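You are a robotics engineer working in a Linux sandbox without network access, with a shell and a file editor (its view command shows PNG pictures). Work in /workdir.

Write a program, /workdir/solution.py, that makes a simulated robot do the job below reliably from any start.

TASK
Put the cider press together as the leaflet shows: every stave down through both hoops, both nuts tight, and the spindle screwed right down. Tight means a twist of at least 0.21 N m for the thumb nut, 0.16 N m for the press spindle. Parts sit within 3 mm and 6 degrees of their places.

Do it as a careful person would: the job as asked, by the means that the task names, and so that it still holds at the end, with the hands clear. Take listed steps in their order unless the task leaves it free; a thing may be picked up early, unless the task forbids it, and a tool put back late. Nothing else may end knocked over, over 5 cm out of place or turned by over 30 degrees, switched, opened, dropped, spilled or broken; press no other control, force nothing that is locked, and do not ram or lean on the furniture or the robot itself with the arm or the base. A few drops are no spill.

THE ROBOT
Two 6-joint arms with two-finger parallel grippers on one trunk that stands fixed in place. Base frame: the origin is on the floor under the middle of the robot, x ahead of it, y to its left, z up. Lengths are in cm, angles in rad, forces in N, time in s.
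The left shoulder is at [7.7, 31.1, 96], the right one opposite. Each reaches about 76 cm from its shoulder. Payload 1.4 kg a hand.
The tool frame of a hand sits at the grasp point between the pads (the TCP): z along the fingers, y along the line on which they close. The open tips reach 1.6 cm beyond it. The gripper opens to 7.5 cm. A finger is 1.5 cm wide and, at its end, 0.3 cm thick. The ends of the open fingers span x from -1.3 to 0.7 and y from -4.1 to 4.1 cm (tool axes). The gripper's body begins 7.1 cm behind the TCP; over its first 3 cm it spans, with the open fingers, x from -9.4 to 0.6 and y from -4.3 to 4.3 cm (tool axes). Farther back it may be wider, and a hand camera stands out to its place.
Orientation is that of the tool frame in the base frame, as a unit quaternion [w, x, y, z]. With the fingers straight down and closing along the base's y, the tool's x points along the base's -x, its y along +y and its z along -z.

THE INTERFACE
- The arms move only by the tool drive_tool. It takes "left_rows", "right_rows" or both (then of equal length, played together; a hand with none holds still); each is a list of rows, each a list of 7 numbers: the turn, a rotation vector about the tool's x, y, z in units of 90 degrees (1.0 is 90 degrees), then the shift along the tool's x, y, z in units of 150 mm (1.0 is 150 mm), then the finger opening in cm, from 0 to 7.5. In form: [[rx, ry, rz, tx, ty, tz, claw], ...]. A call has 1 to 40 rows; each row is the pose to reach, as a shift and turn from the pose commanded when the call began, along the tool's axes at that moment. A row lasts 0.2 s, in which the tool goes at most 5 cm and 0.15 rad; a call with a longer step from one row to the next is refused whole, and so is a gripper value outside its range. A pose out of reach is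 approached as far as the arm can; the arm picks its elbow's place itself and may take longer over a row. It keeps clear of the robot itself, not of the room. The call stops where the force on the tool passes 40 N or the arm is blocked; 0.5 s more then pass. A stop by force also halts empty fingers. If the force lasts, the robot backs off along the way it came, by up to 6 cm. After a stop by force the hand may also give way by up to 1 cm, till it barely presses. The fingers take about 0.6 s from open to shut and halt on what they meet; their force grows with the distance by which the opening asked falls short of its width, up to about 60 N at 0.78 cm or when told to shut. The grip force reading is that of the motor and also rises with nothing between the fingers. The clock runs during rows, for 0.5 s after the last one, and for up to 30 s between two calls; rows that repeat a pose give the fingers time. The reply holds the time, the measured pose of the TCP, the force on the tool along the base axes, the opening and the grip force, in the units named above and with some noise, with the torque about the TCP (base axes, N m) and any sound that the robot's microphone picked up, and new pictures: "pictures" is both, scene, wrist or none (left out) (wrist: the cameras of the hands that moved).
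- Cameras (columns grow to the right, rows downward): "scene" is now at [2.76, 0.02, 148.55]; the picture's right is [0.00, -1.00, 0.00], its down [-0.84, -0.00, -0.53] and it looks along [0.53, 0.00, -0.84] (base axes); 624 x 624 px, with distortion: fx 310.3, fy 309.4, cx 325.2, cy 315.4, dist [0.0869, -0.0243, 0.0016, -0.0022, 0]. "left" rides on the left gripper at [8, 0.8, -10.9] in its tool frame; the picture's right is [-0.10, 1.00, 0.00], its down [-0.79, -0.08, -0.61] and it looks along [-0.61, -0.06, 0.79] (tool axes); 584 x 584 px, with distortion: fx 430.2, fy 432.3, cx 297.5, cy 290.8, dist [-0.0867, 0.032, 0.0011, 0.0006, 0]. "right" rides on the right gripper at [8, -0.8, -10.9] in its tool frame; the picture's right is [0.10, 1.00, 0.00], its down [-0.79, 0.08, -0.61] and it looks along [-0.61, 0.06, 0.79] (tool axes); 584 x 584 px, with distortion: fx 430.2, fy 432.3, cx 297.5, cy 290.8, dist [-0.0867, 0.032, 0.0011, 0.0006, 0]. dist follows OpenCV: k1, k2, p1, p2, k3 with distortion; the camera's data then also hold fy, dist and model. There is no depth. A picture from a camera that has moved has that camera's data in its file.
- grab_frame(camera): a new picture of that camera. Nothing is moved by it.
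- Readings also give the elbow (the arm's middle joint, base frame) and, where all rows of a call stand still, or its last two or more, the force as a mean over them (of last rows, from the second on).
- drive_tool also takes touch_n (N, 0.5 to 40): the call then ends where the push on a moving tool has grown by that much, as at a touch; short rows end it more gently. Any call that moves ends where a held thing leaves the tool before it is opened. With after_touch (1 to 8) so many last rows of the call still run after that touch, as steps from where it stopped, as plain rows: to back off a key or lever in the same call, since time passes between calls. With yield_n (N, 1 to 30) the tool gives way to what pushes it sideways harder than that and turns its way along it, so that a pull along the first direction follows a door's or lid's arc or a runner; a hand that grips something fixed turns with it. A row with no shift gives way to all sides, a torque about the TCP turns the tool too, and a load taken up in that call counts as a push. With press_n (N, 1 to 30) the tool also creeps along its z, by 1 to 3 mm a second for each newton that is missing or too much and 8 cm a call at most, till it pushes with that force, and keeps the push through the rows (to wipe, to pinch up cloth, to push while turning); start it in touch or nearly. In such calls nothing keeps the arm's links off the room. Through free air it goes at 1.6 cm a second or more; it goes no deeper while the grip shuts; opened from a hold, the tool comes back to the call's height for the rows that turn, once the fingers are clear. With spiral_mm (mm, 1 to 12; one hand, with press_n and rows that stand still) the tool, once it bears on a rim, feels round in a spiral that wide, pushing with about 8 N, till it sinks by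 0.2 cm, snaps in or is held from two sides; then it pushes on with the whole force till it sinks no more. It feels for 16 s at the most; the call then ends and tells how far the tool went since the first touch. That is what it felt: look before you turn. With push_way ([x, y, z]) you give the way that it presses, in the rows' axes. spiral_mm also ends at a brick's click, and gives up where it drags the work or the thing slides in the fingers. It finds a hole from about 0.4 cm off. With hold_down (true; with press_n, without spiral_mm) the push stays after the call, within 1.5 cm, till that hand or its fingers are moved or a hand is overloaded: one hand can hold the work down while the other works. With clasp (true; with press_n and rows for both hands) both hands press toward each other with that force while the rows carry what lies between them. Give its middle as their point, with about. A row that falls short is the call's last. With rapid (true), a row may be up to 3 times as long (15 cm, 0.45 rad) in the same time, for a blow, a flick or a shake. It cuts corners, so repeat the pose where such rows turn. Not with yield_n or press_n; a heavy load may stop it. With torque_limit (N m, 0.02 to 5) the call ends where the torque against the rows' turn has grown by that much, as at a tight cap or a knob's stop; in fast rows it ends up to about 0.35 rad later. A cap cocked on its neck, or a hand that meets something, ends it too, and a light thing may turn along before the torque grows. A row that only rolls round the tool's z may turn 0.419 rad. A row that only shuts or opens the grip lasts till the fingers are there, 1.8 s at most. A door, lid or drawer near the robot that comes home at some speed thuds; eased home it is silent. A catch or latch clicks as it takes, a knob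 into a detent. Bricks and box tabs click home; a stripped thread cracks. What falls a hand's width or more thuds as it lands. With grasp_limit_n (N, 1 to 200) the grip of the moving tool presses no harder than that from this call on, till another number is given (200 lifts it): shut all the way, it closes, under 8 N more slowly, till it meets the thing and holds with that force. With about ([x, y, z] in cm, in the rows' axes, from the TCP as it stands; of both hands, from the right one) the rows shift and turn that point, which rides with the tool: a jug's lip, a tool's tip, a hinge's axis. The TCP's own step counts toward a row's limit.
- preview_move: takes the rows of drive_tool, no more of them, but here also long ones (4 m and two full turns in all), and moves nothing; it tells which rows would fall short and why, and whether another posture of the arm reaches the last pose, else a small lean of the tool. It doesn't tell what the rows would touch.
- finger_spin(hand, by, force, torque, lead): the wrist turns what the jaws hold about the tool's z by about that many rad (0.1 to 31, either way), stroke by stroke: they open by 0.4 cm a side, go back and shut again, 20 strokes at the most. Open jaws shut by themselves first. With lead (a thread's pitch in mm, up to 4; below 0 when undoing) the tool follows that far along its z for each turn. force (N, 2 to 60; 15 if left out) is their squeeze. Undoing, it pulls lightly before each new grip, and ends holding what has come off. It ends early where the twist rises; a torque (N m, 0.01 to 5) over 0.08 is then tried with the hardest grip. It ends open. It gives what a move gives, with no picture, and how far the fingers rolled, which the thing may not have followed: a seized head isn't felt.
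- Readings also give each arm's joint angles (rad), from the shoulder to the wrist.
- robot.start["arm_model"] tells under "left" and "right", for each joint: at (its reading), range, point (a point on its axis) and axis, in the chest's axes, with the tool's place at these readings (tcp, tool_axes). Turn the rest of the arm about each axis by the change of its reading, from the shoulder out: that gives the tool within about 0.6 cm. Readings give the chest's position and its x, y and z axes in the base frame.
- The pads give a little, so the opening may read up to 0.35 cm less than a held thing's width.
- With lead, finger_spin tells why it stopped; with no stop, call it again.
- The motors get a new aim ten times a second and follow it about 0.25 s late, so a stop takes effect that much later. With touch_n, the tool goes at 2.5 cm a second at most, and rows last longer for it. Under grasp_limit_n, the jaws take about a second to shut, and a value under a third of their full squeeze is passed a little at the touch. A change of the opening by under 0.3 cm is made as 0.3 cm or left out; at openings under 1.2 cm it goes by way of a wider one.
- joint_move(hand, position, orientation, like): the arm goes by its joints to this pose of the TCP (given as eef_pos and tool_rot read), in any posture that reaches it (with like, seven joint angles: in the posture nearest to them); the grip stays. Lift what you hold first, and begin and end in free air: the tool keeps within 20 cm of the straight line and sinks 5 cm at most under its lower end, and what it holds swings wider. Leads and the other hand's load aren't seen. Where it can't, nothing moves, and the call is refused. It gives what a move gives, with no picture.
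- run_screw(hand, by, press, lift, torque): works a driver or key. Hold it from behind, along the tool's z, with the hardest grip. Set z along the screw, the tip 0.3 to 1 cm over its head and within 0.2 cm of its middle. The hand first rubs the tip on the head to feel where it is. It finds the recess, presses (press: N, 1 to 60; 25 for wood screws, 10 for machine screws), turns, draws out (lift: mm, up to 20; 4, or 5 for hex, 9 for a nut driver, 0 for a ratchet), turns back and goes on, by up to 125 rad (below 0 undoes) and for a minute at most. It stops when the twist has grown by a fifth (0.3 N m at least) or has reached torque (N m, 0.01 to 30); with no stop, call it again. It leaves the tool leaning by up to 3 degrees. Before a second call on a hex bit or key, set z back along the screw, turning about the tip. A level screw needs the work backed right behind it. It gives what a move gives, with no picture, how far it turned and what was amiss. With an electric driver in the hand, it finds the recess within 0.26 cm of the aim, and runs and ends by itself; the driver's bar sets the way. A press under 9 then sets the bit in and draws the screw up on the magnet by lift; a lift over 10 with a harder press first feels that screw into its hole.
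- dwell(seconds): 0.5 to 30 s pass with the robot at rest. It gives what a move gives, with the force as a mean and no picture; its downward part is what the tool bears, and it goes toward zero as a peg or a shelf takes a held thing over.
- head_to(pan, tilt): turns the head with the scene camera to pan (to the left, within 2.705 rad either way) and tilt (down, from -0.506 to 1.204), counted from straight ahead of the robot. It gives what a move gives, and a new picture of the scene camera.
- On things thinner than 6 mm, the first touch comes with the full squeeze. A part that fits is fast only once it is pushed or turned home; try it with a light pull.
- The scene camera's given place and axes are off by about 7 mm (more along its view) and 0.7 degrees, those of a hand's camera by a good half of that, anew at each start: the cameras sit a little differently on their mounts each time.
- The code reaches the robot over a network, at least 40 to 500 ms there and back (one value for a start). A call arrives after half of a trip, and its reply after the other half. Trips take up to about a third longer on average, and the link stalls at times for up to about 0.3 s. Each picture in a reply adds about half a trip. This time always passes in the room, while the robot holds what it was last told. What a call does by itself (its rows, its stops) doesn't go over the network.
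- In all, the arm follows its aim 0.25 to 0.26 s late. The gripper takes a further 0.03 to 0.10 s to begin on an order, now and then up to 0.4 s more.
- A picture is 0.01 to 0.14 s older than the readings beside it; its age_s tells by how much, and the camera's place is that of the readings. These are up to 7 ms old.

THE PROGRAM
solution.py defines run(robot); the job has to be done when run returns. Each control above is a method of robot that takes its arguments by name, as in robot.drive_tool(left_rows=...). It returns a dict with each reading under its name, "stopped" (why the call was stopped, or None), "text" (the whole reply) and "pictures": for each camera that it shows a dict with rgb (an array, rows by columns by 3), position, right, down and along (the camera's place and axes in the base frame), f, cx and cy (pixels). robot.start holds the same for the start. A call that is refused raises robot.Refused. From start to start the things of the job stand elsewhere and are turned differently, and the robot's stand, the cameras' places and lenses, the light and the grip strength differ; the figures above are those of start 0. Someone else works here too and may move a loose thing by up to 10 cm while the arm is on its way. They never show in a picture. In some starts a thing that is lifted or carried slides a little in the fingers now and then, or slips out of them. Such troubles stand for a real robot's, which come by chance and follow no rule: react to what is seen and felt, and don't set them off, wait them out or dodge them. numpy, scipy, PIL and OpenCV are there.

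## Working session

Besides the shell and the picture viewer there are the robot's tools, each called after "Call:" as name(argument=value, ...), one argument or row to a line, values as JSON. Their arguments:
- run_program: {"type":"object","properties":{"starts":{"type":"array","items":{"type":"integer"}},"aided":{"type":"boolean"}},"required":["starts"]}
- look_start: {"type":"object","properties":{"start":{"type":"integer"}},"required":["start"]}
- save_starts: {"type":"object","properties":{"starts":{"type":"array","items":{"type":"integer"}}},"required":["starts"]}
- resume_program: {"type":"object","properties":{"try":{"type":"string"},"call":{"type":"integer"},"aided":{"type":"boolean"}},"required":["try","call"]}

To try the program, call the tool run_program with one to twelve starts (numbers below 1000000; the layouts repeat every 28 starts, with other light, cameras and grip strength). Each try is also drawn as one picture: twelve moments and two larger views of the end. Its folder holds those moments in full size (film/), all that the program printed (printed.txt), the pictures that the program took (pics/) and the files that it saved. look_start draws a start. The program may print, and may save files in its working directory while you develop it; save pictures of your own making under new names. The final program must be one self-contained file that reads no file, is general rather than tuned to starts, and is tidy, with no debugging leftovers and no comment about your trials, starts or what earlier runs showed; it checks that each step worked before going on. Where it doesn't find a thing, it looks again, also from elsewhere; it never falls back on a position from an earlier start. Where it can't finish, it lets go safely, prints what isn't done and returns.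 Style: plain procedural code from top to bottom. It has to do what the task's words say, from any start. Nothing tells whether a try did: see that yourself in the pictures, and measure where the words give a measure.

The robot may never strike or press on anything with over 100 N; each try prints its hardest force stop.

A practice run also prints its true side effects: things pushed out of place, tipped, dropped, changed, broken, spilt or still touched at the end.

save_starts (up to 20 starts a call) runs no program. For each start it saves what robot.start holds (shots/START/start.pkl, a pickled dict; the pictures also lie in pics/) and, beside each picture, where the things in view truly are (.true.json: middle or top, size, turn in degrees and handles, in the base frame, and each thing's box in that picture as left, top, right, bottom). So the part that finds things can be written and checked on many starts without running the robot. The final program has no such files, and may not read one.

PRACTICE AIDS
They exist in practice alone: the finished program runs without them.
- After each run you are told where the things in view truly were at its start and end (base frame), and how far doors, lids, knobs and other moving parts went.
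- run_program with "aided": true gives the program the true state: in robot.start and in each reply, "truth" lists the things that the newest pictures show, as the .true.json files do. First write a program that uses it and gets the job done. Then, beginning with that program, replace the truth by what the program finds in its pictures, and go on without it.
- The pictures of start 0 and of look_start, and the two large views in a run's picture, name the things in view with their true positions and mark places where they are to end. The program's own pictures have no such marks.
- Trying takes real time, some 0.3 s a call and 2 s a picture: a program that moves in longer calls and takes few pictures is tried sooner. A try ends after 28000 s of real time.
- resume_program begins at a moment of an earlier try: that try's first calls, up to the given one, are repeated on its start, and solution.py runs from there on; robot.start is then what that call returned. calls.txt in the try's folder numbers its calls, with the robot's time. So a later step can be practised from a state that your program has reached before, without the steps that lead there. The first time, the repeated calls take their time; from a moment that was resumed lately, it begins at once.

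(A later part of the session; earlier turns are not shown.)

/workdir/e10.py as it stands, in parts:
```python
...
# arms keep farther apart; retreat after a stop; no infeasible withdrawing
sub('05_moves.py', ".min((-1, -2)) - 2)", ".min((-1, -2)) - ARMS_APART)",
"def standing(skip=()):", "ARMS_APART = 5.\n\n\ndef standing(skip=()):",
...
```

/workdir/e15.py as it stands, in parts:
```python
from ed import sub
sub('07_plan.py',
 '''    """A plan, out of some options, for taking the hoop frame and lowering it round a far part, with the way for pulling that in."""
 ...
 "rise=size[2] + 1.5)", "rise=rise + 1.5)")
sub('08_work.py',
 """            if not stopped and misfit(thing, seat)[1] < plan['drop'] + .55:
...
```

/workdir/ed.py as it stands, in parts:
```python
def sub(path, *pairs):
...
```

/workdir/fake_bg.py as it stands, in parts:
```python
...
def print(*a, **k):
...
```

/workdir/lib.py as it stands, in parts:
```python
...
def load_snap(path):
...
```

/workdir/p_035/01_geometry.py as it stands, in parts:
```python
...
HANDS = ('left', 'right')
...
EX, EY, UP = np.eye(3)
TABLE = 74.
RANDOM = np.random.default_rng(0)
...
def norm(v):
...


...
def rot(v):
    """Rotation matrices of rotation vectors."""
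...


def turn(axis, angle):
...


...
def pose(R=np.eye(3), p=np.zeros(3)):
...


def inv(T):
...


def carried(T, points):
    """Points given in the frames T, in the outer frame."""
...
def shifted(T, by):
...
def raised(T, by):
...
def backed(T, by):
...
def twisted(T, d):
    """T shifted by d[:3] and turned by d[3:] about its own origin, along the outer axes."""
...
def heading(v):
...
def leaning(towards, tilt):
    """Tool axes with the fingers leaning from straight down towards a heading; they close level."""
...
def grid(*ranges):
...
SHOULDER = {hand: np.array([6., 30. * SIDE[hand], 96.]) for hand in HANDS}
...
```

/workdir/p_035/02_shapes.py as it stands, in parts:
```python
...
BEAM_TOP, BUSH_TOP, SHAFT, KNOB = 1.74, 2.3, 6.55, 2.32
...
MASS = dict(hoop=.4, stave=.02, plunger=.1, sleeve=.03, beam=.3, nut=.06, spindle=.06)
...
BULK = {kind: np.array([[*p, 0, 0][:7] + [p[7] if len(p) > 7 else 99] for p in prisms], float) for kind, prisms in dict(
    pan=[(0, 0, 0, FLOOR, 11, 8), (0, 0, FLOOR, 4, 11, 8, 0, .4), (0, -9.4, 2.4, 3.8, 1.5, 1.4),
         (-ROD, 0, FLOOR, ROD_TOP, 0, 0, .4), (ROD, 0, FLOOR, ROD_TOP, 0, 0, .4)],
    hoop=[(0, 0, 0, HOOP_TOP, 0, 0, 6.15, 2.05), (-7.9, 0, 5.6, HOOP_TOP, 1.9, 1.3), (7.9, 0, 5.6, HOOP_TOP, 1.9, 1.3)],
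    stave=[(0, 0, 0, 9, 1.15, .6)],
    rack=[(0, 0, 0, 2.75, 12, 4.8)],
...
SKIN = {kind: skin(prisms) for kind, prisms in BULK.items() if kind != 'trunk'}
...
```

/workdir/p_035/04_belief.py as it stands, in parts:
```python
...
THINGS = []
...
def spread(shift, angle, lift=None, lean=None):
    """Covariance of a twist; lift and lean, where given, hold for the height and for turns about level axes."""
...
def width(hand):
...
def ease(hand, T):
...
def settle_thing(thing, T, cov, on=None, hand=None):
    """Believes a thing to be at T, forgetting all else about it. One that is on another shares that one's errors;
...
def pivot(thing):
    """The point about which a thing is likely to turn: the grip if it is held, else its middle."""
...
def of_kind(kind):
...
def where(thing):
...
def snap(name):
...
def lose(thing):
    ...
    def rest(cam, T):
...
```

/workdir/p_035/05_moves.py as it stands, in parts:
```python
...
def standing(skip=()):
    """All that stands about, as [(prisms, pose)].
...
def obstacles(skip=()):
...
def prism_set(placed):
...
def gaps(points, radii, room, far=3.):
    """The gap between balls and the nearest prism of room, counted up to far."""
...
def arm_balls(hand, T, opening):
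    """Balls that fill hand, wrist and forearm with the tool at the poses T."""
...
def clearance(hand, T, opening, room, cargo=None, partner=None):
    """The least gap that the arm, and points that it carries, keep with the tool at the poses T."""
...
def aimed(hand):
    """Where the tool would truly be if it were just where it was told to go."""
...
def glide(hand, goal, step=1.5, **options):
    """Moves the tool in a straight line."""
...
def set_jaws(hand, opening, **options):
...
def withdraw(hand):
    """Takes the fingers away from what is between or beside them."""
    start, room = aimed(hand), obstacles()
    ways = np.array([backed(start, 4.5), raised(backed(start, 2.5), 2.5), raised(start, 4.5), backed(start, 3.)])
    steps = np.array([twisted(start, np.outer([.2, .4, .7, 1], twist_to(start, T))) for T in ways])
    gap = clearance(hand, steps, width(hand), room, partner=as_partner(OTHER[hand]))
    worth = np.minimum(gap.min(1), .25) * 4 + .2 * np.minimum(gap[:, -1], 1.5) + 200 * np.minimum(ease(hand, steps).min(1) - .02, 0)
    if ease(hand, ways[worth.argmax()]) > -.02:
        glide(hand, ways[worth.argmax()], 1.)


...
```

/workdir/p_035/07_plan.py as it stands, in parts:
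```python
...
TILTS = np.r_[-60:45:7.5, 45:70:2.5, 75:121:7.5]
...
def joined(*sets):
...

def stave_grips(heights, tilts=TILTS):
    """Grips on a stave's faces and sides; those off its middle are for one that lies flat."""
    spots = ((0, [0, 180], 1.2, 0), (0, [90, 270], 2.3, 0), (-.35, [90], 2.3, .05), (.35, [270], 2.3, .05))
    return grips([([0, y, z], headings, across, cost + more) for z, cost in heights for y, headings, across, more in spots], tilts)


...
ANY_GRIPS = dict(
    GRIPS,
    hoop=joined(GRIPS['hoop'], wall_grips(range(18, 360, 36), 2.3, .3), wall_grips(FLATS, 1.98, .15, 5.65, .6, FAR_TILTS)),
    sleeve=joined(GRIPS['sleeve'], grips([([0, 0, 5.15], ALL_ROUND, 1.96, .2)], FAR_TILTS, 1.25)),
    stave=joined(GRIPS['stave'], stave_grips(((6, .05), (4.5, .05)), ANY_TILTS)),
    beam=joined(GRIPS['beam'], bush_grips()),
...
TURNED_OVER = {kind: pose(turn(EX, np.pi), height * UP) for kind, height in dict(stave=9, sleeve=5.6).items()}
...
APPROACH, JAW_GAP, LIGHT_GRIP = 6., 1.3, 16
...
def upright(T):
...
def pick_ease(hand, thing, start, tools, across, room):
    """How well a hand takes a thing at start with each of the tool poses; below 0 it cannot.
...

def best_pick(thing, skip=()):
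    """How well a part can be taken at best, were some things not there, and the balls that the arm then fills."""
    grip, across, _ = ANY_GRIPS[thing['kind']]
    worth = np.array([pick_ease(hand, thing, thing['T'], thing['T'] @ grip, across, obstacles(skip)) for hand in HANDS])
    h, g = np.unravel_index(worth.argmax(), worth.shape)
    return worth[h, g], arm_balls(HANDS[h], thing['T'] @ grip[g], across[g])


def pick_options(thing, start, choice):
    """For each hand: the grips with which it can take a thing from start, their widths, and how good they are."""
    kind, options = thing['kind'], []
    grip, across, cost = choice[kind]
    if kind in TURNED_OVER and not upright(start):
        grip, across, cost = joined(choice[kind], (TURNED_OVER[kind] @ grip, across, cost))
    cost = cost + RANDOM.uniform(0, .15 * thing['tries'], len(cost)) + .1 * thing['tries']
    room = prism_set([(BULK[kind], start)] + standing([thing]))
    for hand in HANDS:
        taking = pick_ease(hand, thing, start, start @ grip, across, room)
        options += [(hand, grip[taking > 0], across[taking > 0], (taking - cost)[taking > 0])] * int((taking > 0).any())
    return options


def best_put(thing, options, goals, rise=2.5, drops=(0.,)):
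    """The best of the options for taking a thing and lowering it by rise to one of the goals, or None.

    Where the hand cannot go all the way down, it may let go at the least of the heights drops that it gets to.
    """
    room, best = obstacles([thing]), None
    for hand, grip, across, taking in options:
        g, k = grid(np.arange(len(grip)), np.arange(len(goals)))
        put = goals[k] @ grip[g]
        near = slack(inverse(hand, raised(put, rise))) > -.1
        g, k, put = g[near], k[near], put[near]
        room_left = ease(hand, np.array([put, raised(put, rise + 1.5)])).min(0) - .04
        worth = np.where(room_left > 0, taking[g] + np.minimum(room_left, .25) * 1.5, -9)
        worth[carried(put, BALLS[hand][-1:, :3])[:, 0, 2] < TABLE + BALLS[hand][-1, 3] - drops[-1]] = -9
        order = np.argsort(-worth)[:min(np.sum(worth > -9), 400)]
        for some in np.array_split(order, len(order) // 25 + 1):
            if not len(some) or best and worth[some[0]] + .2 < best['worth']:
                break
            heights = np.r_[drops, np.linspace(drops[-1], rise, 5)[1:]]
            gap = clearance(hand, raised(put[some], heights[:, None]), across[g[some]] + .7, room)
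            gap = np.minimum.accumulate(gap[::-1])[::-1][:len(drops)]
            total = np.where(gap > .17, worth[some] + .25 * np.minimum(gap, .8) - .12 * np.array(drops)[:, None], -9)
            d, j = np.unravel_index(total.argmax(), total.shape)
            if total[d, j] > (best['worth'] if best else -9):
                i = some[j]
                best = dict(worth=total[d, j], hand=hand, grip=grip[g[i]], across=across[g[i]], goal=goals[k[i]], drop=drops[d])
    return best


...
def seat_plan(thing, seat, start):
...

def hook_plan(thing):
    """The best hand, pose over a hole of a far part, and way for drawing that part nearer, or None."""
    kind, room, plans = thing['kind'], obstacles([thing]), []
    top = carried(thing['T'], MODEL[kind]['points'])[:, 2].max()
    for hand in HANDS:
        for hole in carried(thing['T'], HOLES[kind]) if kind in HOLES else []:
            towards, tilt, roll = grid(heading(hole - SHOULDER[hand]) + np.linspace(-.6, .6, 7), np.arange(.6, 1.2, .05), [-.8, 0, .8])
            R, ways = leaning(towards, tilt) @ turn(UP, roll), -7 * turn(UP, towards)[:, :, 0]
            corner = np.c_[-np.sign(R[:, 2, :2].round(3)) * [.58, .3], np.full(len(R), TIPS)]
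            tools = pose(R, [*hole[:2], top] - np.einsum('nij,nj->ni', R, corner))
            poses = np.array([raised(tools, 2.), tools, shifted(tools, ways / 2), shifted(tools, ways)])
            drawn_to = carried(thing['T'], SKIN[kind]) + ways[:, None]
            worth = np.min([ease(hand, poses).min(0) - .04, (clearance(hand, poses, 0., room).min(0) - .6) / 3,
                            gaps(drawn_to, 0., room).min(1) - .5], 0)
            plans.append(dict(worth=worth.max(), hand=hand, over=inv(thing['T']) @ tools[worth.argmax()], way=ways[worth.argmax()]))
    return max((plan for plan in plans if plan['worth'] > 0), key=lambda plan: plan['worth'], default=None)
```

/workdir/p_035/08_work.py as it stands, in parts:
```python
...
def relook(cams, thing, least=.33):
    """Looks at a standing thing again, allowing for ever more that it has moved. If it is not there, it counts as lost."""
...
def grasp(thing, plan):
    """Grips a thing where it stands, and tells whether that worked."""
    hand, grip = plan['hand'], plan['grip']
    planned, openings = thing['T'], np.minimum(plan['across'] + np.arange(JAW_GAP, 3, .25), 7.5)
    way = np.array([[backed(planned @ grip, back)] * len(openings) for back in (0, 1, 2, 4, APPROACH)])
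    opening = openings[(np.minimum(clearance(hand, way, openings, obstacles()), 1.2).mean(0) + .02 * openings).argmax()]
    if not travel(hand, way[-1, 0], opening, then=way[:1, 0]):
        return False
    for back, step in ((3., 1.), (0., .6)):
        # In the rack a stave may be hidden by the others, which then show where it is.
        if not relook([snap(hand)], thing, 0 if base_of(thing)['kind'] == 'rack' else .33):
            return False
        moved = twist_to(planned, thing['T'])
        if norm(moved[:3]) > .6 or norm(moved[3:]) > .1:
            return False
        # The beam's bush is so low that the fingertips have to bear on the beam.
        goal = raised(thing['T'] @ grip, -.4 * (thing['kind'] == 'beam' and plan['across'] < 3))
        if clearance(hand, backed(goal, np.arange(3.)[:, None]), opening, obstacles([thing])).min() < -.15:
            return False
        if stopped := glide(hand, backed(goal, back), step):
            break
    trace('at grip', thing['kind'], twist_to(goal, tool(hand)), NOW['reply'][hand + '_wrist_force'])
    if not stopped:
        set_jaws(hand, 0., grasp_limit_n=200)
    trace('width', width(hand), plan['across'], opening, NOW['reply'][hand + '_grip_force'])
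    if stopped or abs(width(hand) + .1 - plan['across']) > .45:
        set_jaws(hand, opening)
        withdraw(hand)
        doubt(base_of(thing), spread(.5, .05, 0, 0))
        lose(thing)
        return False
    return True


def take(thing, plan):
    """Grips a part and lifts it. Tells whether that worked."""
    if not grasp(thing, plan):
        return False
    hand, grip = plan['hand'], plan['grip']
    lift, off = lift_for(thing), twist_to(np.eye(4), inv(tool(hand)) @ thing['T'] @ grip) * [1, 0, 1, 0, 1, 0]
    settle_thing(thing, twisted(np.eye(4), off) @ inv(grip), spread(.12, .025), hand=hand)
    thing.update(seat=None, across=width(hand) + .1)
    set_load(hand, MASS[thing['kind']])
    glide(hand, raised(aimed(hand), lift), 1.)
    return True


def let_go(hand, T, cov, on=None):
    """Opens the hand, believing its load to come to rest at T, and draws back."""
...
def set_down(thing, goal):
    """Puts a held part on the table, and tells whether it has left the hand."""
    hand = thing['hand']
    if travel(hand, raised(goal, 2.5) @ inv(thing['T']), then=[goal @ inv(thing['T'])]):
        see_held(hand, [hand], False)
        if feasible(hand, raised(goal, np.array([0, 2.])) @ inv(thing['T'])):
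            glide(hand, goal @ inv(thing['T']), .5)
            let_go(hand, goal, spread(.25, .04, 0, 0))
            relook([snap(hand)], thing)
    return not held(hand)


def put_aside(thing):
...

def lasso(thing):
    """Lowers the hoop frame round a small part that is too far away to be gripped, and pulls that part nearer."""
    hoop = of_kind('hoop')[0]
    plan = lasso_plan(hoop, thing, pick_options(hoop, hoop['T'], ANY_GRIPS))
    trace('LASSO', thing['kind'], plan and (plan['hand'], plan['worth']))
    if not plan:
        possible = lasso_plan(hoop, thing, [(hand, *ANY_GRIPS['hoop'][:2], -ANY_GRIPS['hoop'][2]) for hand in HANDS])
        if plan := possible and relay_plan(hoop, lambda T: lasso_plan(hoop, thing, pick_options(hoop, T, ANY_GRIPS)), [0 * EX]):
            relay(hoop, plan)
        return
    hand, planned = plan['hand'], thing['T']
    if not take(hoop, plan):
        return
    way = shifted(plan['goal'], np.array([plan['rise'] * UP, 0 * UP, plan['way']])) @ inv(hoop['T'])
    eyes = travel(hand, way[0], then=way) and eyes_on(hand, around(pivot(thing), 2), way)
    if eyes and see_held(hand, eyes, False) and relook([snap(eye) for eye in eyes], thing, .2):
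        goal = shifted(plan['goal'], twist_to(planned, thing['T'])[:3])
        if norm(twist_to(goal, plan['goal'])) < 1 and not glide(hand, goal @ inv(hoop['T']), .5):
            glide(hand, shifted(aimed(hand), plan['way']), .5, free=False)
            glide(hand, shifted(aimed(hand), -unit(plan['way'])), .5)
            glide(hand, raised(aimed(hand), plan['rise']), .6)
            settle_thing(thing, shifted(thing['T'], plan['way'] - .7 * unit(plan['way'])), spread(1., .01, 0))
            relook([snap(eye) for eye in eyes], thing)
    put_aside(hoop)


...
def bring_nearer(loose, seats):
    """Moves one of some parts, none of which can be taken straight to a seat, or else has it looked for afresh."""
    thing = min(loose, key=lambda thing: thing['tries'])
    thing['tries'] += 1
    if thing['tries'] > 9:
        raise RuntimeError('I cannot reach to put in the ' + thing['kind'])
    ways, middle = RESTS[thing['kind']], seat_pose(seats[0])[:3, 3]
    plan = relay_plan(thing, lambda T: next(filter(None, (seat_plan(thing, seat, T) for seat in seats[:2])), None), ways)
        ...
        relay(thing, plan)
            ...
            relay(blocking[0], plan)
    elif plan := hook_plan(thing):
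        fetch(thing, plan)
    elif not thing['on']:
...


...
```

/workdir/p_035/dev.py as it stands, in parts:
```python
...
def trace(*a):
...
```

```bash
cd /workdir; for r in 035_start200 034_start186 035_start208 033_start171; do echo == $r; awk '/RELAY spindle|PLAN spindle/{p=1; n=0} p{print; if(++n>9) p=0}' runs/$r/out.txt | grep -v " spot\|truth-b\|clear " | cut -c1-110 | head -42; done
```

```text
== 035_start200
[968 2219] RELAY spindle left 0.20 [78.14 16.40 76.34] [61.03 47.60 76.29]
[970 2231]   see290 l spi:77/0.45 blo:147/0.58 |u|=2.7
[972 2234]   see291 l spi:86/0.50 blo:120/0.41 |u|=2.2
[973 2237] at grip spindle [-0.01 -0.10 0.08 -0.00 -0.01 0.00] (-2.80 0.60 1.50)
[974 2239] width 4.53 4.64 5.94 58.40
[977 2244]   see292 l spi:104/0.37 lea:52/0.45 rac:80/0.72 blo:55/0.62 |u|=1.5
[977 2244]   see293 l spi:100/0.49 lea:52/0.46 rac:80/0.73 blo:55/0.62 |u|=1.0
[977 2244]   see294 l spi:98/0.49 lea:52/0.47 rac:80/0.73 blo:55/0.62 |u|=0.4
[977 2244]   see295 l spi:100/0.49 lea:52/0.47 rac:80/0.73 blo:55/0.62 |u|=0.4
[981 2252]   see296 l spi:83/0.16 |u|=0.0
[981 2252] PLAN spindle left 0.22 1.56 1.40 90.07
[983 2258]   see298 l spi:120/0.12 |u|=0.0
[983 2258]   see299 l spi:132/0.27 |u|=1.3
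[983 2258]   see300 l spi:120/0.12 |u|=0.0
[985 2261]   see301 l lea:0/0.00 rac:29/0.66 |u|=0.5
[987 2266]   see302 l lea:61/0.01 pan:100/0.47 rac:163/0.68 hoo:14/0.45 blo:63/0.62 |u|=1.7
[987 2266]   VIEWS 8 spindle (left left) ()
[987 2266] PLAN spindle left -0.18 4.64 1.40 45.00
[989 2272]   see304 l spi:95/0.47 |u|=1.5
[991 2275]   see305 l spi:103/0.44 |u|=0.4
[992 2278] at grip spindle [0.09 0.07 -0.16 0.00 -0.00 -0.00] (-3.60 -2.30 1.00)
[993 2280] width 4.58 4.64 7.19 57.50
[999 2298]   see306 l+r spi:191/0.62 pan:241/0.58 hoo:328/0.58 sta:48/0.51 sta:41/0.43 sta:29/0.43 sta:79/0.37
[1002 2300]   see307 l+r spi:192/0.63 pan:244/0.58 hoo:323/0.61 sta:45/0.48 sta:41/0.46 sta:29/0.42 sta:84/0.3
[1002 2300] over spindle (0.09 4.06 0.01)
[1003 2304] near spindle (0.05 3.96 0.01)
[1004 2307] felt spindle (0.05 2.67 0.00) (-2.30 0.20 -1.50)
== 034_start186
[794 1618] RELAY spindle left 0.03 [78.09 4.69 76.38] [64.20 43.49 76.29]
[796 1631]   see213 l spi:83/0.45 blo:54/0.62 |u|=2.6
[798 1633]   see214 l spi:88/0.40 blo:44/0.66 |u|=1.6
[799 1636] at grip spindle [0.20 0.03 0.49 -0.00 -0.01 -0.01] (-4.50 0.50 1.10)
[800 1638] width 4.62 4.64 6.19 49.70
[803 1643]   see215 l spi:107/0.35 lea:22/0.36 |u|=1.6
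[803 1643]   see216 l spi:105/0.40 lea:22/0.39 |u|=1.0
[803 1643]   see217 l spi:103/0.49 lea:22/0.39 |u|=0.7
[803 1643]   see218 l spi:103/0.49 lea:22/0.41 |u|=0.4
[807 1650]   see219 l spi:86/0.44 |u|=1.4
[807 1650] PLAN spindle left 0.14 1.56 1.40 90.11
[809 1656]   see220 l spi:111/0.07 |u|=0.0
[809 1656]   see221 l spi:129/0.24 |u|=0.0
[809 1656]   see222 l spi:111/0.07 |u|=0.0
[811 1662]   see223 l lea:53/0.18 pan:164/0.45 rac:141/0.72 sta:20/0.34 sta:1/0.46 sta:7/0.67 hoo:99/0.42 bea:
[813 1666]   see224 l lea:0/0.00 |u|=0.0
[813 1666]   VIEWS 3 spindle (left left) ()
[813 1666] PLAN spindle left -0.59 4.64 1.40 60.31
[815 1675]   see226 l spi:107/0.00 |u|=0.0
[815 1675]   see227 l spi:108/0.01 |u|=0.0
[815 1675]   see228 l spi:107/0.00 |u|=0.0
[817 1678]   see229 l lea:0/0.00 rac:18/0.69 |u|=1.3
[819 1682]   see230 l lea:55/0.23 pan:164/0.46 rac:142/0.70 sta:22/0.43 sta:2/0.43 sta:10/0.55 hoo:103/0.41 be
[819 1682]   VIEWS 4 spindle (left left) ()
[819 1682] PLAN spindle left -0.17 1.56 1.40 90.19
[821 1692]   see232 l spi:127/0.61 |u|=1.3
[823 1694]   see233 l spi:138/0.53 |u|=2.1
[824 1697] at grip spindle [-0.09 -0.02 0.08 -0.00 -0.00 0.01] (-1.90 -0.70 1.40)
[825 1698] width 1.54 1.56 4.36 50.00
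[830 1709]   see234 l+r spi:234/0.70 pan:69/0.54 hoo:262/0.45 sta:38/0.35 sta:58/0.50 sta:26/0.28 sta:31/0.38 
[833 1712]   see235 l+r spi:234/0.65 pan:69/0.54 hoo:262/0.45 sta:38/0.36 sta:58/0.51 sta:26/0.26 sta:31/0.39 
[833 1712] over spindle (0.21 4.12 0.01)
[834 1714] near spindle (0.13 3.70 0.01)
[835 1717] felt spindle (0.05 2.41 0.01) (0.10 0.00 1.20)
== 035_start208
[674 1403] RELAY spindle left 0.04 [68.88 30.69 76.39] [49.18 -8.99 76.29]
[676 1413]   see228 l spi:136/0.28 lea:121/0.43 blo:202/0.64 |u|=2.5
[676 1413]   see229 l spi:167/0.58 lea:118/0.62 blo:200/0.62 |u|=4.3
[676 1413] RELAY spindle left 0.01 [69.64 30.89 76.35] [54.99 47.68 76.29]
[678 1420]   see230 l spi:161/0.47 lea:138/0.57 blo:110/0.67 |u|=2.3
[680 1422]   see231 l spi:174/0.38 lea:126/0.55 blo:74/0.06 |u|=2.6
[681 1424] at grip spindle [0.01 0.06 0.24 -0.00 0.00 -0.00] (-6.60 1.70 4.30)
[682 1426] width 4.55 4.64 6.19 57.80
[685 1431]   see232 l spi:194/0.40 lea:169/0.47 pan:189/0.47 blo:26/0.61 |u|=2.2
[685 1431]   see233 l spi:196/0.37 lea:169/0.48 pan:193/0.47 blo:29/0.63 |u|=1.2
[685 1431]   see234 l spi:194/0.37 lea:169/0.48 pan:193/0.47 blo:29/0.63 |u|=1.1
[685 1431]   see235 l spi:194/0.41 lea:169/0.48 pan:193/0.47 blo:25/0.63 |u|=1.1
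[689 1438]   see236 l spi:174/0.35 blo:94/0.70 |u|=2.4
[689 1438] PLAN spindle left 0.04 4.64 1.40 82.41
[691 1440]   see237 l spi:160/0.62 blo:129/0.71 |u|=0.6
[693 1442]   see238 l spi:182/0.57 blo:110/0.67 |u|=3.0
[694 1445] at grip spindle [-0.12 -0.00 0.17 -0.00 0.00 0.00] (-1.20 -0.10 2.50)
[695 1447] width 4.55 4.64 6.44 57.40
[700 1457]   see239 l+r spi:259/0.55 pan:80/0.50 hoo:199/0.49 sta:38/0.50 sta:9/0.38 sta:15/0.39 sta:39/0.40 s
[703 1459]   see240 l+r spi:261/0.55 pan:80/0.50 hoo:200/0.50 sta:37/0.50 sta:9/0.34 sta:16/0.36 sta:39/0.40 s
[703 1459] over spindle (0.20 3.89 0.01)
[704 1461] near spindle (0.20 3.71 0.01)
[706 1465] near spindle (0.24 3.56 0.01)
== 033_start171
[751 1398] RELAY spindle left 0.14 [62.45 15.02 76.29] [40.58 -29.56 76.29]
[753 1407]   see177 l spi:138/0.24 |u|=0.0
[753 1407]   see178 l spi:159/0.48 |u|=1.6
[753 1407] RELAY spindle left 0.01 [61.24 15.01 76.29] [38.26 -15.54 76.29]
[755 1413]   see179 l spi:141/0.45 |u|=1.8
[757 1415]   see180 l spi:130/0.50 |u|=1.7
[758 1418] at grip spindle [-0.07 -0.02 0.14 0.00 -0.00 0.00] (-3.00 0.50 0.50)
[759 1419] width 1.09 1.10 3.65 54.80
[760 1419] newkey stopped in row 3 (left hand) the held thing left the tool; the commanded pose is now the mea
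[760 1420] STOP (left) stopped in row 3 (left hand): the held thing left the tool; the commanded pose is now t
[760 1420] SLIPPED spindle [61.08 15.13 76.34] 1.64 0.00
[763 1425]   see181 l lea:147/0.57 pan:259/0.57 hoo:32/0.57 bea:34/0.66 blo:131/0.71 sle:25/0.80 nut:26/0.38 |
[765 1429]   see182 l lea:125/0.45 blo:165/0.71 |u|=0.8
[765 1429] RELAY spindle left -0.06 [60.49 14.87 76.28] [63.22 38.09 76.29]
[767 1440]   see184 l spi:140/0.40 |u|=1.4
[769 1442]   see185 l spi:138/0.43 |u|=0.8
[770 1445] at grip spindle [0.03 -0.01 0.16 -0.00 -0.01 0.00] (-2.70 0.00 1.20)
[771 1446] width 1.09 1.10 3.90 55.00
[774 1453]   see186 l spi:119/0.53 lea:130/0.25 pan:188/0.38 sta:13/0.46 sta:17/0.46 sta:2/0.26 sta:8/0.00 sta
[778 1459]   see187 l spi:125/0.29 |u|=0.6
[778 1459]   see188 l spi:126/0.36 |u|=0.5
[778 1459] PLAN spindle left -0.02 1.56 1.40 90.08
[780 1464]   see189 l spi:113/0.06 |u|=0.0
[780 1464]   see190 l spi:120/0.22 |u|=0.0
[780 1464]   see191 l spi:113/0.06 |u|=0.0
[782 1467]   see192 l lea:98/0.54 pan:149/0.49 hoo:16/0.57 bea:12/0.59 blo:117/0.71 sle:16/0.74 nut:4/0.38 |u|
[784 1471]   see193 l lea:30/0.55 blo:117/0.71 |u|=2.8
[784 1471]   VIEWS 5 spindle (left left) ()
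[784 1471] PLAN spindle left -0.13 4.64 1.40 67.56
[786 1480]   see195 l spi:129/0.52 |u|=1.7
[788 1482]   see196 l spi:149/0.49 |u|=1.8
[789 1485] at grip spindle [-0.05 -0.03 0.36 0.00 -0.00 0.01] (2.50 0.00 4.50)
[790 1486] width 4.56 4.64 6.44 54.60
[795 1497]   see197 l+r spi:245/0.72 pan:51/0.54 hoo:241/0.45 sta:49/0.45 sta:29/0.42 sta:17/0.37 sta:36/0.48 
[798 1499]   see198 l+r spi:247/0.68 pan:50/0.57 hoo:240/0.45 sta:49/0.46 sta:29/0.41 sta:17/0.40 sta:36/0.47 
[798 1499] over spindle (0.26 4.13 0.01)
[799 1501] near spindle (0.23 3.90 0.01)
[801 1504] near spindle (0.12 3.93 0.01)
```

```bash
cd /workdir; export OMP_NUM_THREADS=1; cat > e17.py <<'E'
from ed import sub
sub('07_plan.py',
"""        room_left = ease(hand, np.array([put, raised(put, rise + 1.5)])).min(0) - .04
""",
"""        # Fingers that reach under the spindle's knob can only leave backwards.
        leaving = [backed(put, 4. * (across[g, None] < KNOB))] * (thing['kind'] == 'spindle')
        room_left = ease(hand, np.array([put, raised(put, rise + 1.5), *leaving])).min(0) - .04
""",
'''def hook_plan(thing):
''',
'''def tug_plan(thing):
    """The best hand, rough grip and way for pulling a far part nearer that lies askew to the arm, or None."""
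    skin, room, plans = carried(thing['T'], SKIN[thing['kind']]), obstacles([thing]), []
    for hand in HANDS:
        along, aside, tilt, across = grid(np.arange(1.3, SKIN[thing['kind']][:, 2].max()), np.linspace(-.6, .6, 13), np.arange(.6, 1.25, .06),
                                          [2., 3.4, 4.8, 6.2])
        outward = heading(pivot(thing) - SHOULDER[hand])
        tools = backed(pose(leaning(outward + aside, tilt), carried(thing['T'], np.outer(along, UP))), .7)
        taking = pick_ease(hand, thing, thing['T'], tools, across, obstacles())
        tools, across, taking = tools[taking > 0], across[taking > 0], taking[taking > 0]
        taking = taking - .2 * np.abs(tools[:, :3, 1] @ thing['T'][:3, 2])
        for aside in np.linspace(-1, 1, 9) if len(tools) else []:
            shifts = np.outer([.3, .6, 1], -8 * turn(UP, outward + aside)[:, 0])[:, None]
            passed = shifted(tools, shifts)
            passed = np.concatenate([passed, backed(passed[-1:], 4.)])
            free = (ease(hand, passed).min(0) > .04) & (clearance(hand, passed, across + JAW_GAP, room).min(0) > .1)
            worth = np.where(free, taking - .1 * abs(aside) + .2 * min(gaps(skin + shifts, 0., room).min(), 1), -9)
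            i = worth.argmax()
            plans += [dict(worth=worth[i], hand=hand, grip=inv(thing['T']) @ tools[i], across=across[i], way=shifts[-1, 0], rough=True)] * int(free[i])
    return max(plans, key=lambda plan: plan['worth'], default=None)


def hook_plan(thing):
''')
sub('05_moves.py',
"""    worth = np.minimum(gap.min(1), .25) * 4 + .2 * np.minimum(gap[:, -1], 1.5) + 200 * np.minimum(ease(hand, steps).min(1) - .02, 0)
""",
"""    worth = np.interp(gap.min(1), [-3, -.4, .25], [-40, -1.6, 1]) + .2 * np.minimum(gap[:, -1], 1.5)
    worth += 200 * np.minimum(ease(hand, steps).min(1) - .02, 0)
""")
sub('08_work.py',
"""    opening = openings[(np.minimum(clearance(hand, way, openings, obstacles()), 1.2).mean(0) + .02 * openings).argmax()]
""",
"""    gap = clearance(hand, way, openings, obstacles())
    opening = openings[(np.minimum(gap, 1.2).mean(0) + 4 * np.minimum(gap.min(0) - .1, 0) + .02 * openings).argmax()]
""",
"""        set_jaws(hand, 0., grasp_limit_n=200)
    trace('width'""",
"""        set_jaws(hand, 0., grasp_limit_n=LIGHT_GRIP if plan.get('rough') else 200)
    trace('width'""",
"""    if stopped or abs(width(hand) + .1 - plan['across']) > .45:
""",
"""    if stopped or (width(hand) < .4 if plan.get('rough') else abs(width(hand) + .1 - plan['across']) > .45):
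""",
"""            let_go(hand, goal, spread(.25, .04, 0, 0))
            relook([snap(hand)], thing)
""",
"""            let_go(hand, goal, spread(.25, .04, 0, 0))
            # A part that lies may have rolled or tipped, so it is looked for afresh.
            if relook([snap(hand)], thing) and not upright(goal):
                lose(thing)
""",
'''def lasso(thing):
''',
'''def tug(thing, plan):
    """Grips a far part roughly, so that it turns in the fingers, and pulls it nearer along the table."""
    hand = plan['hand']
    trace('TUG', thing['kind'], hand, plan['worth'], plan['across'], plan['way'])
    if grasp(thing, plan):
        glide(hand, shifted(aimed(hand), plan['way']), .6, free=False)
        set_jaws(hand, plan['across'] + JAW_GAP)
        glide(hand, backed(aimed(hand), 4.), 1.)
        settle_thing(thing, shifted(thing['T'], plan['way']), spread(1., .2, 0, 0))
        lose(thing)


def lasso(thing):
''',
"""    elif plan := hook_plan(thing):
""",
"""    elif plan := not upright(thing['T']) and tug_plan(thing):
        tug(thing, plan)
    elif plan := hook_plan(thing):
""")
E
python e17.py; cat > t58.py <<'E'
exec(open('/workdir/lib.py').read())
import time
for run,tag in (('035_start203','survey'),('035_start203','pan'),('035_start203','tight'),('035_start144','survey'),('035_start144','nut'),('035_start200','survey'),('035_start200','tight'),('034_start186','survey'),('034_start186','tight'),('035_start210','survey'),('033_start154','survey')):
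    seats=load_snap(f'/workdir/runs/{run}/snap_{tag}.pkl')
    sp=of_kind('spindle')[0]; sp['tries']=0; t=time.time()
    plan=tug_plan(sp)
    if plan:
        T=sp['T']@plan['grip']; anchor=carried(plan['grip'],[[0,0,.7]])[0]
        print(run,tag,'pick %.2f'%best_pick(sp)[0],plan['hand'],'worth %.2f'%plan['worth'],'across',plan['across'],'at',anchor,'tilt %.0f skew %.0f'%(np.degrees(np.arccos(-T[2,2])),np.degrees(np.arcsin(T[:3,1]@sp['T'][:3,2]))),plan['way'],'gap %.2f'%clearance(plan['hand'],T,plan['across']+JAW_GAP,obstacles()),'%.1fs'%(time.time()-t))
    else: print(run,tag,'pick %.2f'%best_pick(sp)[0],None)
seats=load_snap('/workdir/runs/035_start210/snap_tight.pkl'); sp=of_kind('spindle')[0]
plan=seat_plan(sp,seats['spindle'][0],sp['T']); print(plan and (plan['hand'],plan['worth'],plan['across']))
E
python t58.py
```

```text
035_start203 survey pick -0.02 left worth -0.11 across 2.0 at [0.00 0.00 1.30] tilt 55 skew 35 [-7.87 1.42 -0.00] gap 0.24 0.7s
035_start203 pan pick -0.01 None
035_start203 tight pick -0.01 None
035_start144 survey pick -0.00 None
035_start144 nut pick -0.00 left worth 0.46 across 4.8 at [0.00 -0.00 7.30] tilt 45 skew 28 [-7.89 1.30 -0.00] gap 0.58 1.7s
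035_start200 survey pick -0.00 None
035_start200 tight pick -0.00 left worth 0.47 across 4.8 at [-0.00 0.00 7.30] tilt 45 skew 22 [-7.91 1.21 -0.00] gap 0.52 1.5s
034_start186 survey pick -0.00 None
034_start186 tight pick -0.01 None
035_start210 survey pick -0.00 None
033_start154 survey pick -0.00 None
('right', np.float64(0.06402940575132016), np.float64(4.64))
```

```bash
cd /workdir; export OMP_NUM_THREADS=1; cat > e18.py <<'E'
from ed import sub
sub('07_plan.py',
"""        along, aside, tilt, across = grid(np.arange(1.3, SKIN[thing['kind']][:, 2].max()), np.linspace(-.6, .6, 13), np.arange(.6, 1.25, .06),
                                          [2., 3.4, 4.8, 6.2])
        outward = heading(pivot(thing) - SHOULDER[hand])
        tools = backed(pose(leaning(outward + aside, tilt), carried(thing['T'], np.outer(along, UP))), .7)
        taking = pick_ease(hand, thing, thing['T'], tools, across, obstacles())
        tools, across, taking = tools[taking > 0], across[taking > 0], taking[taking > 0]
        taking = taking - .2 * np.abs(tools[:, :3, 1] @ thing['T'][:3, 2])
""",
"""        length, outward = SKIN[thing['kind']][:, 2].max(), heading(pivot(thing) - SHOULDER[hand])
        along, aside, tilt, roll, depth, across = RANDOM.uniform([.9, -.5, .6, -1.2, .5, 1.2], [length - .7, .5, 1.35, 1.2, 1., 6.2], (30000, 6)).T
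        tools = backed(pose(leaning(outward + aside, tilt) @ turn(UP, roll), carried(thing['T'], np.outer(along, UP))), depth[:, None])
        taking = pick_ease(hand, thing, thing['T'], tools, across, obstacles())
        skew = np.abs(tools[:, :3, 1] @ thing['T'][:3, 2])
        good = (taking > 0) & (skew < .72)
        tools, across, taking = tools[good], across[good], (taking - .2 * skew)[good]
""")
E
python e18.py; python t58.py
```

```text
035_start203 survey pick -0.02 left worth -0.08 across 1.3374695580734048 at [-0.00 -0.00 0.95] tilt 52 skew -8 [-7.59 -2.53 -0.00] gap 0.21 8.3s
035_start203 pan pick -0.01 None
035_start203 tight pick -0.01 left worth -0.31 across 1.5434976359812729 at [0.02 0.02 1.35] tilt 49 skew 36 [-6.17 5.09 -0.00] gap 0.21 11.1s
035_start144 survey pick -0.00 None
035_start144 nut pick -0.00 left worth 0.46 across 4.541484400770786 at [0.03 0.08 7.38] tilt 46 skew 24 [-7.89 1.30 -0.00] gap 0.45 16.7s
035_start200 survey pick -0.00 None
035_start200 tight pick -0.00 left worth 0.46 across 4.2689651211086845 at [0.08 0.20 7.58] tilt 46 skew 11 [-7.91 1.21 -0.00] gap 0.40 16.4s
034_start186 survey pick -0.00 left worth -0.02 across 4.013860673390265 at [0.15 0.10 7.37] tilt 60 skew 31 [-2.35 7.65 -0.00] gap 0.17 7.4s
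034_start186 tight pick -0.01 left worth -0.10 across 4.965473873815645 at [0.08 0.08 7.45] tilt 54 skew 26 [-2.34 7.65 -0.00] gap 0.31 7.9s
035_start210 survey pick -0.00 None
033_start154 survey pick -0.00 None
('right', np.float64(0.06402940575132016), np.float64(4.64))
```

```bash
cd /workdir; export OMP_NUM_THREADS=1; cat > t59.py <<'E'
exec(open('/workdir/lib.py').read())
for run,tag in (('035_start203','tight'),('034_start186','tight'),('035_start210','survey')):
    seats=load_snap(f'/workdir/runs/{run}/snap_{tag}.pkl')
    thing=of_kind('spindle')[0]; bl=of_kind('block')[0]
    print(run,thing['T'][:3,3],thing['T'][:3,2],bl['T'][:3,3])
    hand='left' if run[-3:]!='210' else 'right'
    length, outward = 8.1, heading(pivot(thing) - SHOULDER[hand])
    S=RANDOM.uniform([.7, -.5, .6, -1.6, .5, 1.2], [length - .7, .5, 1.45, 1.6, 1.2, 6.2], (150000, 6))
    along, aside, tilt, roll, depth, across = S.T
    tools = backed(pose(leaning(outward + aside, tilt) @ turn(UP, roll), carried(thing['T'], np.outer(along, UP))), depth[:, None])
    e=ease(hand,np.array([tools,raised(tools,2.)])).min(0); k=e>.04; S,tools,across,e=S[k],tools[k],across[k],e[k]
    pts,r=arm_balls(hand,tools,across+JAW_GAP)
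    tab=(pts[...,2]-r-TABLE).min(1); k=tab>.17; print(' reach',len(e),'above table',k.sum()); S,tools,pts,e,tab=S[k],tools[k],pts[k],e[k],tab[k]
    own=gaps(pts,r,prism_set([(BULK['spindle'],thing['T'])])).min(1); blk=gaps(pts,r,prism_set([(BULK['block'],bl['T'])])).min(1); rest=gaps(pts,r,obstacles([thing,bl])).min(1)
    print(' own ok',(own>.17).sum(),'block ok',(blk>.17).sum(),'rest ok',(rest>.17).sum(),'own+block',((own>.17)&(blk>.17)).sum(),'all',((own>.17)&(blk>.17)&(rest>.17)).sum())
    m=np.min([own,blk,tab,rest,e*4],0)
    for i in np.argsort(-m)[:8]: print('   ',S[i],'e %.2f tab %.2f own %.2f blk %.2f rest %.2f skew %.2f'%(e[i],tab[i],own[i],blk[i],rest[i],tools[i,:3,1]@thing['T'][:3,2]))
E
python t59.py
```

```text
035_start203 [73.22 13.11 76.21] [0.87 0.50 0.00] [74.83 20.59 74.01]
 reach 85498 above table 9962
 own ok 4975 block ok 4978 rest ok 4478 own+block 1875 all 399
    [1.17 0.47 0.84 -0.78 1.17 2.00] e 0.22 tab 0.69 own 0.82 blk 1.38 rest 0.79 skew -0.29
    [0.79 0.26 0.75 -0.99 1.12 1.88] e 0.21 tab 0.66 own 0.75 blk 0.96 rest 0.81 skew -0.30
    [1.17 0.05 0.83 -0.53 1.02 2.21] e 0.16 tab 0.77 own 0.93 blk 0.87 rest 0.62 skew 0.26
    [0.88 -0.09 0.85 -0.87 0.93 1.45] e 0.31 tab 0.62 own 0.71 blk 0.58 rest 0.85 skew 0.11
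    [1.46 -0.03 0.86 -0.76 1.07 1.27] e 0.31 tab 0.82 own 0.58 blk 0.76 rest 0.58 skew 0.16
    [0.87 -0.01 0.83 -0.57 0.95 1.77] e 0.23 tab 0.76 own 0.69 blk 1.09 rest 0.57 skew 0.28
    [1.31 0.00 0.90 0.08 1.17 2.86] e 0.32 tab 1.39 own 0.57 blk 0.86 rest 0.62 skew 0.69
    [2.38 0.27 0.87 -0.90 1.17 1.32] e 0.36 tab 0.79 own 0.58 blk 0.55 rest 0.68 skew -0.19
034_start186 [77.82 4.66 76.30] [-0.32 0.95 0.00] [74.16 5.20 74.01]
 reach 62287 above table 5308
 own ok 821 block ok 1729 rest ok 4171 own+block 26 all 26
    [7.31 -0.27 0.95 0.45 1.04 4.49] e 0.17 tab 0.51 own 0.48 blk 0.67 rest 3.00 skew 0.39
    [7.11 -0.23 1.00 0.50 1.03 4.49] e 0.33 tab 0.36 own 0.39 blk 0.44 rest 3.00 skew 0.40
    [7.20 -0.37 0.97 0.40 0.94 4.84] e 0.08 tab 0.48 own 0.61 blk 0.59 rest 3.00 skew 0.34
    [6.95 -0.36 1.05 0.45 1.12 4.43] e 0.35 tab 0.49 own 0.33 blk 0.55 rest 3.00 skew 0.34
    [6.73 -0.47 1.03 0.44 0.68 4.49] e 0.10 tab 0.28 own 0.32 blk 0.28 rest 3.00 skew 0.24
    [7.15 -0.47 0.96 0.61 1.16 4.41] e 0.11 tab 0.26 own 0.46 blk 1.44 rest 3.00 skew 0.11
    [7.26 -0.34 1.05 0.44 0.77 4.88] e 0.35 tab 0.26 own 0.64 blk 0.45 rest 3.00 skew 0.36
    [7.14 -0.24 1.05 0.36 1.03 4.39] e 0.40 tab 0.25 own 0.43 blk 0.25 rest 3.00 skew 0.49
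035_start210 [73.90 -1.01 76.30] [0.40 -0.92 0.00] [73.04 2.21 74.00]
 reach 39670 above table 1953
 own ok 1141 block ok 1617 rest ok 0 own+block 864 all 0
    [6.42 -0.12 1.05 1.40 1.14 1.52] e 0.19 tab 0.59 own -0.89 blk 3.00 rest -1.24 skew -0.07
    [4.71 0.28 1.17 -0.79 1.20 2.68] e 0.30 tab 0.35 own -0.36 blk 2.39 rest -1.24 skew -0.64
    [6.08 0.14 1.18 -0.80 1.17 2.72] e 0.31 tab 0.31 own -0.70 blk 2.68 rest -1.25 skew -0.68
    [5.65 -0.07 1.03 1.59 1.11 1.38] e 0.19 tab 0.69 own -0.63 blk 3.00 rest -1.30 skew 0.10
    [3.20 0.38 1.08 -1.20 1.05 1.63] e 0.24 tab 0.49 own 0.72 blk 1.83 rest -1.30 skew -0.22
    [6.40 0.19 1.07 -1.33 1.14 1.24] e 0.26 tab 0.69 own -0.79 blk 3.00 rest -1.31 skew -0.19
    [1.16 0.48 1.13 -0.96 1.07 1.44] e 0.23 tab 0.61 own 0.44 blk 0.31 rest -1.32 skew -0.40
    [4.70 0.29 1.12 -1.03 0.89 1.50] e 0.25 tab 0.49 own 0.20 blk 2.32 rest -1.34 skew -0.43
```

```bash
cd /workdir; export OMP_NUM_THREADS=1; cp p_035/07_plan.py p_035/08_work.py p/; cat > e19.py <<'E'
from ed import sub
sub('07_plan.py',
"""        room_left = ease(hand, np.array([put, raised(put, rise + 1.5)])).min(0) - .04
""",
"""        # Fingers that reach under the spindle's knob can only leave backwards.
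        leaving = [backed(put, 4. * (across[g, None] < KNOB))] * (thing['kind'] == 'spindle')
        room_left = ease(hand, np.array([put, raised(put, rise + 1.5), *leaving])).min(0) - .04
""",
'''def stave_grips(heights, tilts=TILTS):
''',
'''def askew_grips(hand, T):
    """Many grips on a spindle that lies far off at T, some of them a little askew: it turns straight as the fingers shut."""
    along, aside, tilt, roll, depth = RANDOM.uniform([.9, -.6, .6, -1.6, .75], [7.4, .6, 1.3, 1.6, 1.15], (30000, 5)).T
    along = np.where(along < 5, along, SHAFT + .3 * (along - 4))
    R = T[:3, :3].T @ leaning(heading(T[:3, 3] - SHOULDER[hand]) + aside, tilt) @ turn(UP, roll)
    found = (backed(pose(R, np.outer(along, UP)), depth[:, None]), np.select([along < 2.3, along < SHAFT], [.94, 1.1], 2 * KNOB),
             .2 + .3 * np.abs(R[:, 2, 1]) + .05 * np.maximum(5 - along, 0))
    return [column[np.abs(R[:, 2, 1]) < .26] for column in found]


def stave_grips(heights, tilts=TILTS):
''',
'''def best_pick(thing, skip=()):
    """How well a part can be taken at best, were some things not there, and the balls that the arm then fills."""
    grip, across, _ = ANY_GRIPS[thing['kind']]
    worth = np.array([pick_ease(hand, thing, thing['T'], thing['T'] @ grip, across, obstacles(skip)) for hand in HANDS])
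    h, g = np.unravel_index(worth.argmax(), worth.shape)
    return worth[h, g], arm_balls(HANDS[h], thing['T'] @ grip[g], across[g])
''',
'''def rated_grips(hand, thing, start, choice, room):
    """The grips, out of a choice, for a hand on a part at start, with their widths and costs, and how well each takes it."""
    kind = thing['kind']
    grip, across, cost = choice[kind]
    if kind in TURNED_OVER and not upright(start):
        grip, across, cost = joined(choice[kind], (TURNED_OVER[kind] @ grip, across, cost))
    taking = pick_ease(hand, thing, start, start @ grip, across, room)
    if kind == 'spindle' and choice is ANY_GRIPS and not upright(start) and taking.max() < .25 and norm(start[:2, 3] - SHOULDER[hand][:2]) < 84:
        more = askew_grips(hand, start)
        return joined((grip, across, cost, taking), (*more, pick_ease(hand, thing, start, start @ more[0], more[1], room)))
    return grip, across, cost, taking


def best_pick(thing, skip=()):
    """How well a part can be taken at best, were some things not there, and the balls that the arm then fills."""
    picks = []
    for hand in HANDS:
        grip, across, _, taking = rated_grips(hand, thing, thing['T'], ANY_GRIPS, obstacles(skip))
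        picks.append((taking.max(), arm_balls(hand, thing['T'] @ grip[taking.argmax()], across[taking.argmax()])))
    return max(picks, key=lambda pick: pick[0])
''',
'''    kind, options = thing['kind'], []
    grip, across, cost = choice[kind]
    if kind in TURNED_OVER and not upright(start):
        grip, across, cost = joined(choice[kind], (TURNED_OVER[kind] @ grip, across, cost))
    cost = cost + RANDOM.uniform(0, .15 * thing['tries'], len(cost)) + .1 * thing['tries']
    room = prism_set([(BULK[kind], start)] + standing([thing]))
    for hand in HANDS:
        taking = pick_ease(hand, thing, start, start @ grip, across, room)
        options +=''',
'''    room, options = prism_set([(BULK[thing['kind']], start)] + standing([thing])), []
    for hand in HANDS:
        grip, across, cost, taking = rated_grips(hand, thing, start, choice, room)
        cost = cost + RANDOM.uniform(0, .15 * thing['tries'], len(cost)) + .1 * thing['tries']
        options +=''')
sub('08_work.py',
"""    opening = openings[(np.minimum(clearance(hand, way, openings, obstacles()), 1.2).mean(0) + .02 * openings).argmax()]
""",
"""    gap = clearance(hand, way, openings, obstacles())
    opening = openings[(np.minimum(gap, 1.2).mean(0) + 4 * np.minimum(gap.min(0) - .1, 0) + .02 * openings).argmax()]
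""",
"""            let_go(hand, goal, spread(.25, .04, 0, 0))
            relook([snap(hand)], thing)
""",
"""            let_go(hand, goal, spread(.25, .04, 0, 0))
            # A part that lies may have rolled or tipped, so it is looked for afresh.
            if relook([snap(hand)], thing) and not upright(goal):
                lose(thing)
""",
"""    settle_thing(thing, twisted(np.eye(4), off) @ inv(grip), spread(.12, .025), hand=hand)
""",
"""    T = twisted(np.eye(4), off) @ inv(grip)
    if thing['kind'] == 'spindle' and abs(T[1, 2]) < .5:
        T = pose(rot(T[1, 2] * np.cross(EY, T[:3, 2])), UP) @ shifted(T, -UP)
    settle_thing(thing, T, spread(.12, .025), hand=hand)
""")
E
python e19.py; cat > t58.py <<'E'
exec(open('/workdir/lib.py').read())
import time
for run,tag in (('035_start203','survey'),('035_start203','pan'),('035_start203','tight'),('035_start144','survey'),('035_start144','pan'),('035_start144','nut'),('035_start200','survey'),('035_start200','tight'),('034_start186','survey'),('034_start186','tight'),('035_start210','survey'),('033_start154','survey')):
    seats=load_snap(f'/workdir/runs/{run}/snap_{tag}.pkl')
    sp=of_kind('spindle')[0]; sp['tries']=0; t=time.time()
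    opts=pick_options(sp,sp['T'],ANY_GRIPS); print(run,tag,'%.1fs'%(time.time()-t),'best %.2f'%best_pick(sp)[0],'w/o loose %.2f'%best_pick(sp,[t for t in THINGS if t is not sp and (t['kind'] in MASS or t['kind']=='pan')])[0])
    for hand,grip,across,w in opts:
        g=grip[w.argmax()]; T=sp['T']@g; H=inv(g); H2=pose(rot(H[1, 2] * np.cross(EY, H[:3, 2])), UP) @ shifted(H, -UP)
        print('    ',hand,len(w),'worth %.2f'%w.max(),'across',across[w.argmax()],'at',carried(g,[[0,0,1]])[0],'tilt %.0f skew %.2f -> %.2f'%(np.degrees(np.arccos(-T[2,2])),H[1,2],H2[1,2]),'gap %.2f'%clearance(hand,T,across[w.argmax()]+JAW_GAP,obstacles()))
E
python t58.py
```

```text
035_start203 survey 2.1s best 0.24 w/o loose 0.26
     left 12 worth -0.17 across 0.94 at [0.04 0.07 1.03] tilt 51 skew -0.06 -> -0.00 gap 0.49
035_start203 pan 2.8s best -0.00 w/o loose 0.26
     left 3 worth -0.36 across 0.94 at [-0.09 -0.08 1.76] tilt 52 skew 0.25 -> 0.01 gap 0.23
035_start203 tight 2.5s best 0.09 w/o loose 0.26
     left 3 worth -0.37 across 0.94 at [-0.01 -0.01 1.62] tilt 51 skew 0.22 -> 0.01 gap 0.28
035_start144 survey 3.5s best 0.26 w/o loose 0.32
     left 127 worth -0.01 across 4.64 at [0.04 0.10 7.42] tilt 42 skew -0.01 -> -0.00 gap 0.17
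035_start144 pan 3.8s best 0.30 w/o loose 0.30
     left 302 worth 0.03 across 4.64 at [0.05 0.10 7.49] tilt 44 skew -0.01 -> -0.00 gap 0.26
035_start144 nut 3.7s best 0.30 w/o loose 0.30
     left 286 worth 0.03 across 4.64 at [-0.00 -0.01 7.56] tilt 46 skew 0.21 -> 0.01 gap 0.22
035_start200 survey 3.2s best 0.27 w/o loose 0.33
     left 79 worth -0.02 across 4.64 at [0.01 0.04 7.53] tilt 43 skew -0.15 -> -0.00 gap 0.19
035_start200 tight 3.6s best 0.35 w/o loose 0.35
     left 316 worth 0.06 across 4.64 at [0.00 0.02 7.57] tilt 44 skew 0.15 -> 0.00 gap 0.32
034_start186 survey 2.0s best 0.09 w/o loose 0.23
     left 1 worth -0.10 across 4.64 at [0.04 0.04 7.59] tilt 55 skew 0.23 -> 0.01 gap 0.29
034_start186 tight 2.1s best 0.23 w/o loose 0.23
     left 8 worth -0.03 across 4.64 at [0.06 0.07 7.52] tilt 58 skew 0.25 -> 0.01 gap 0.33
035_start210 survey 1.5s best -0.00 w/o loose 0.20
033_start154 survey 1.7s best -0.00 w/o loose 0.20
```

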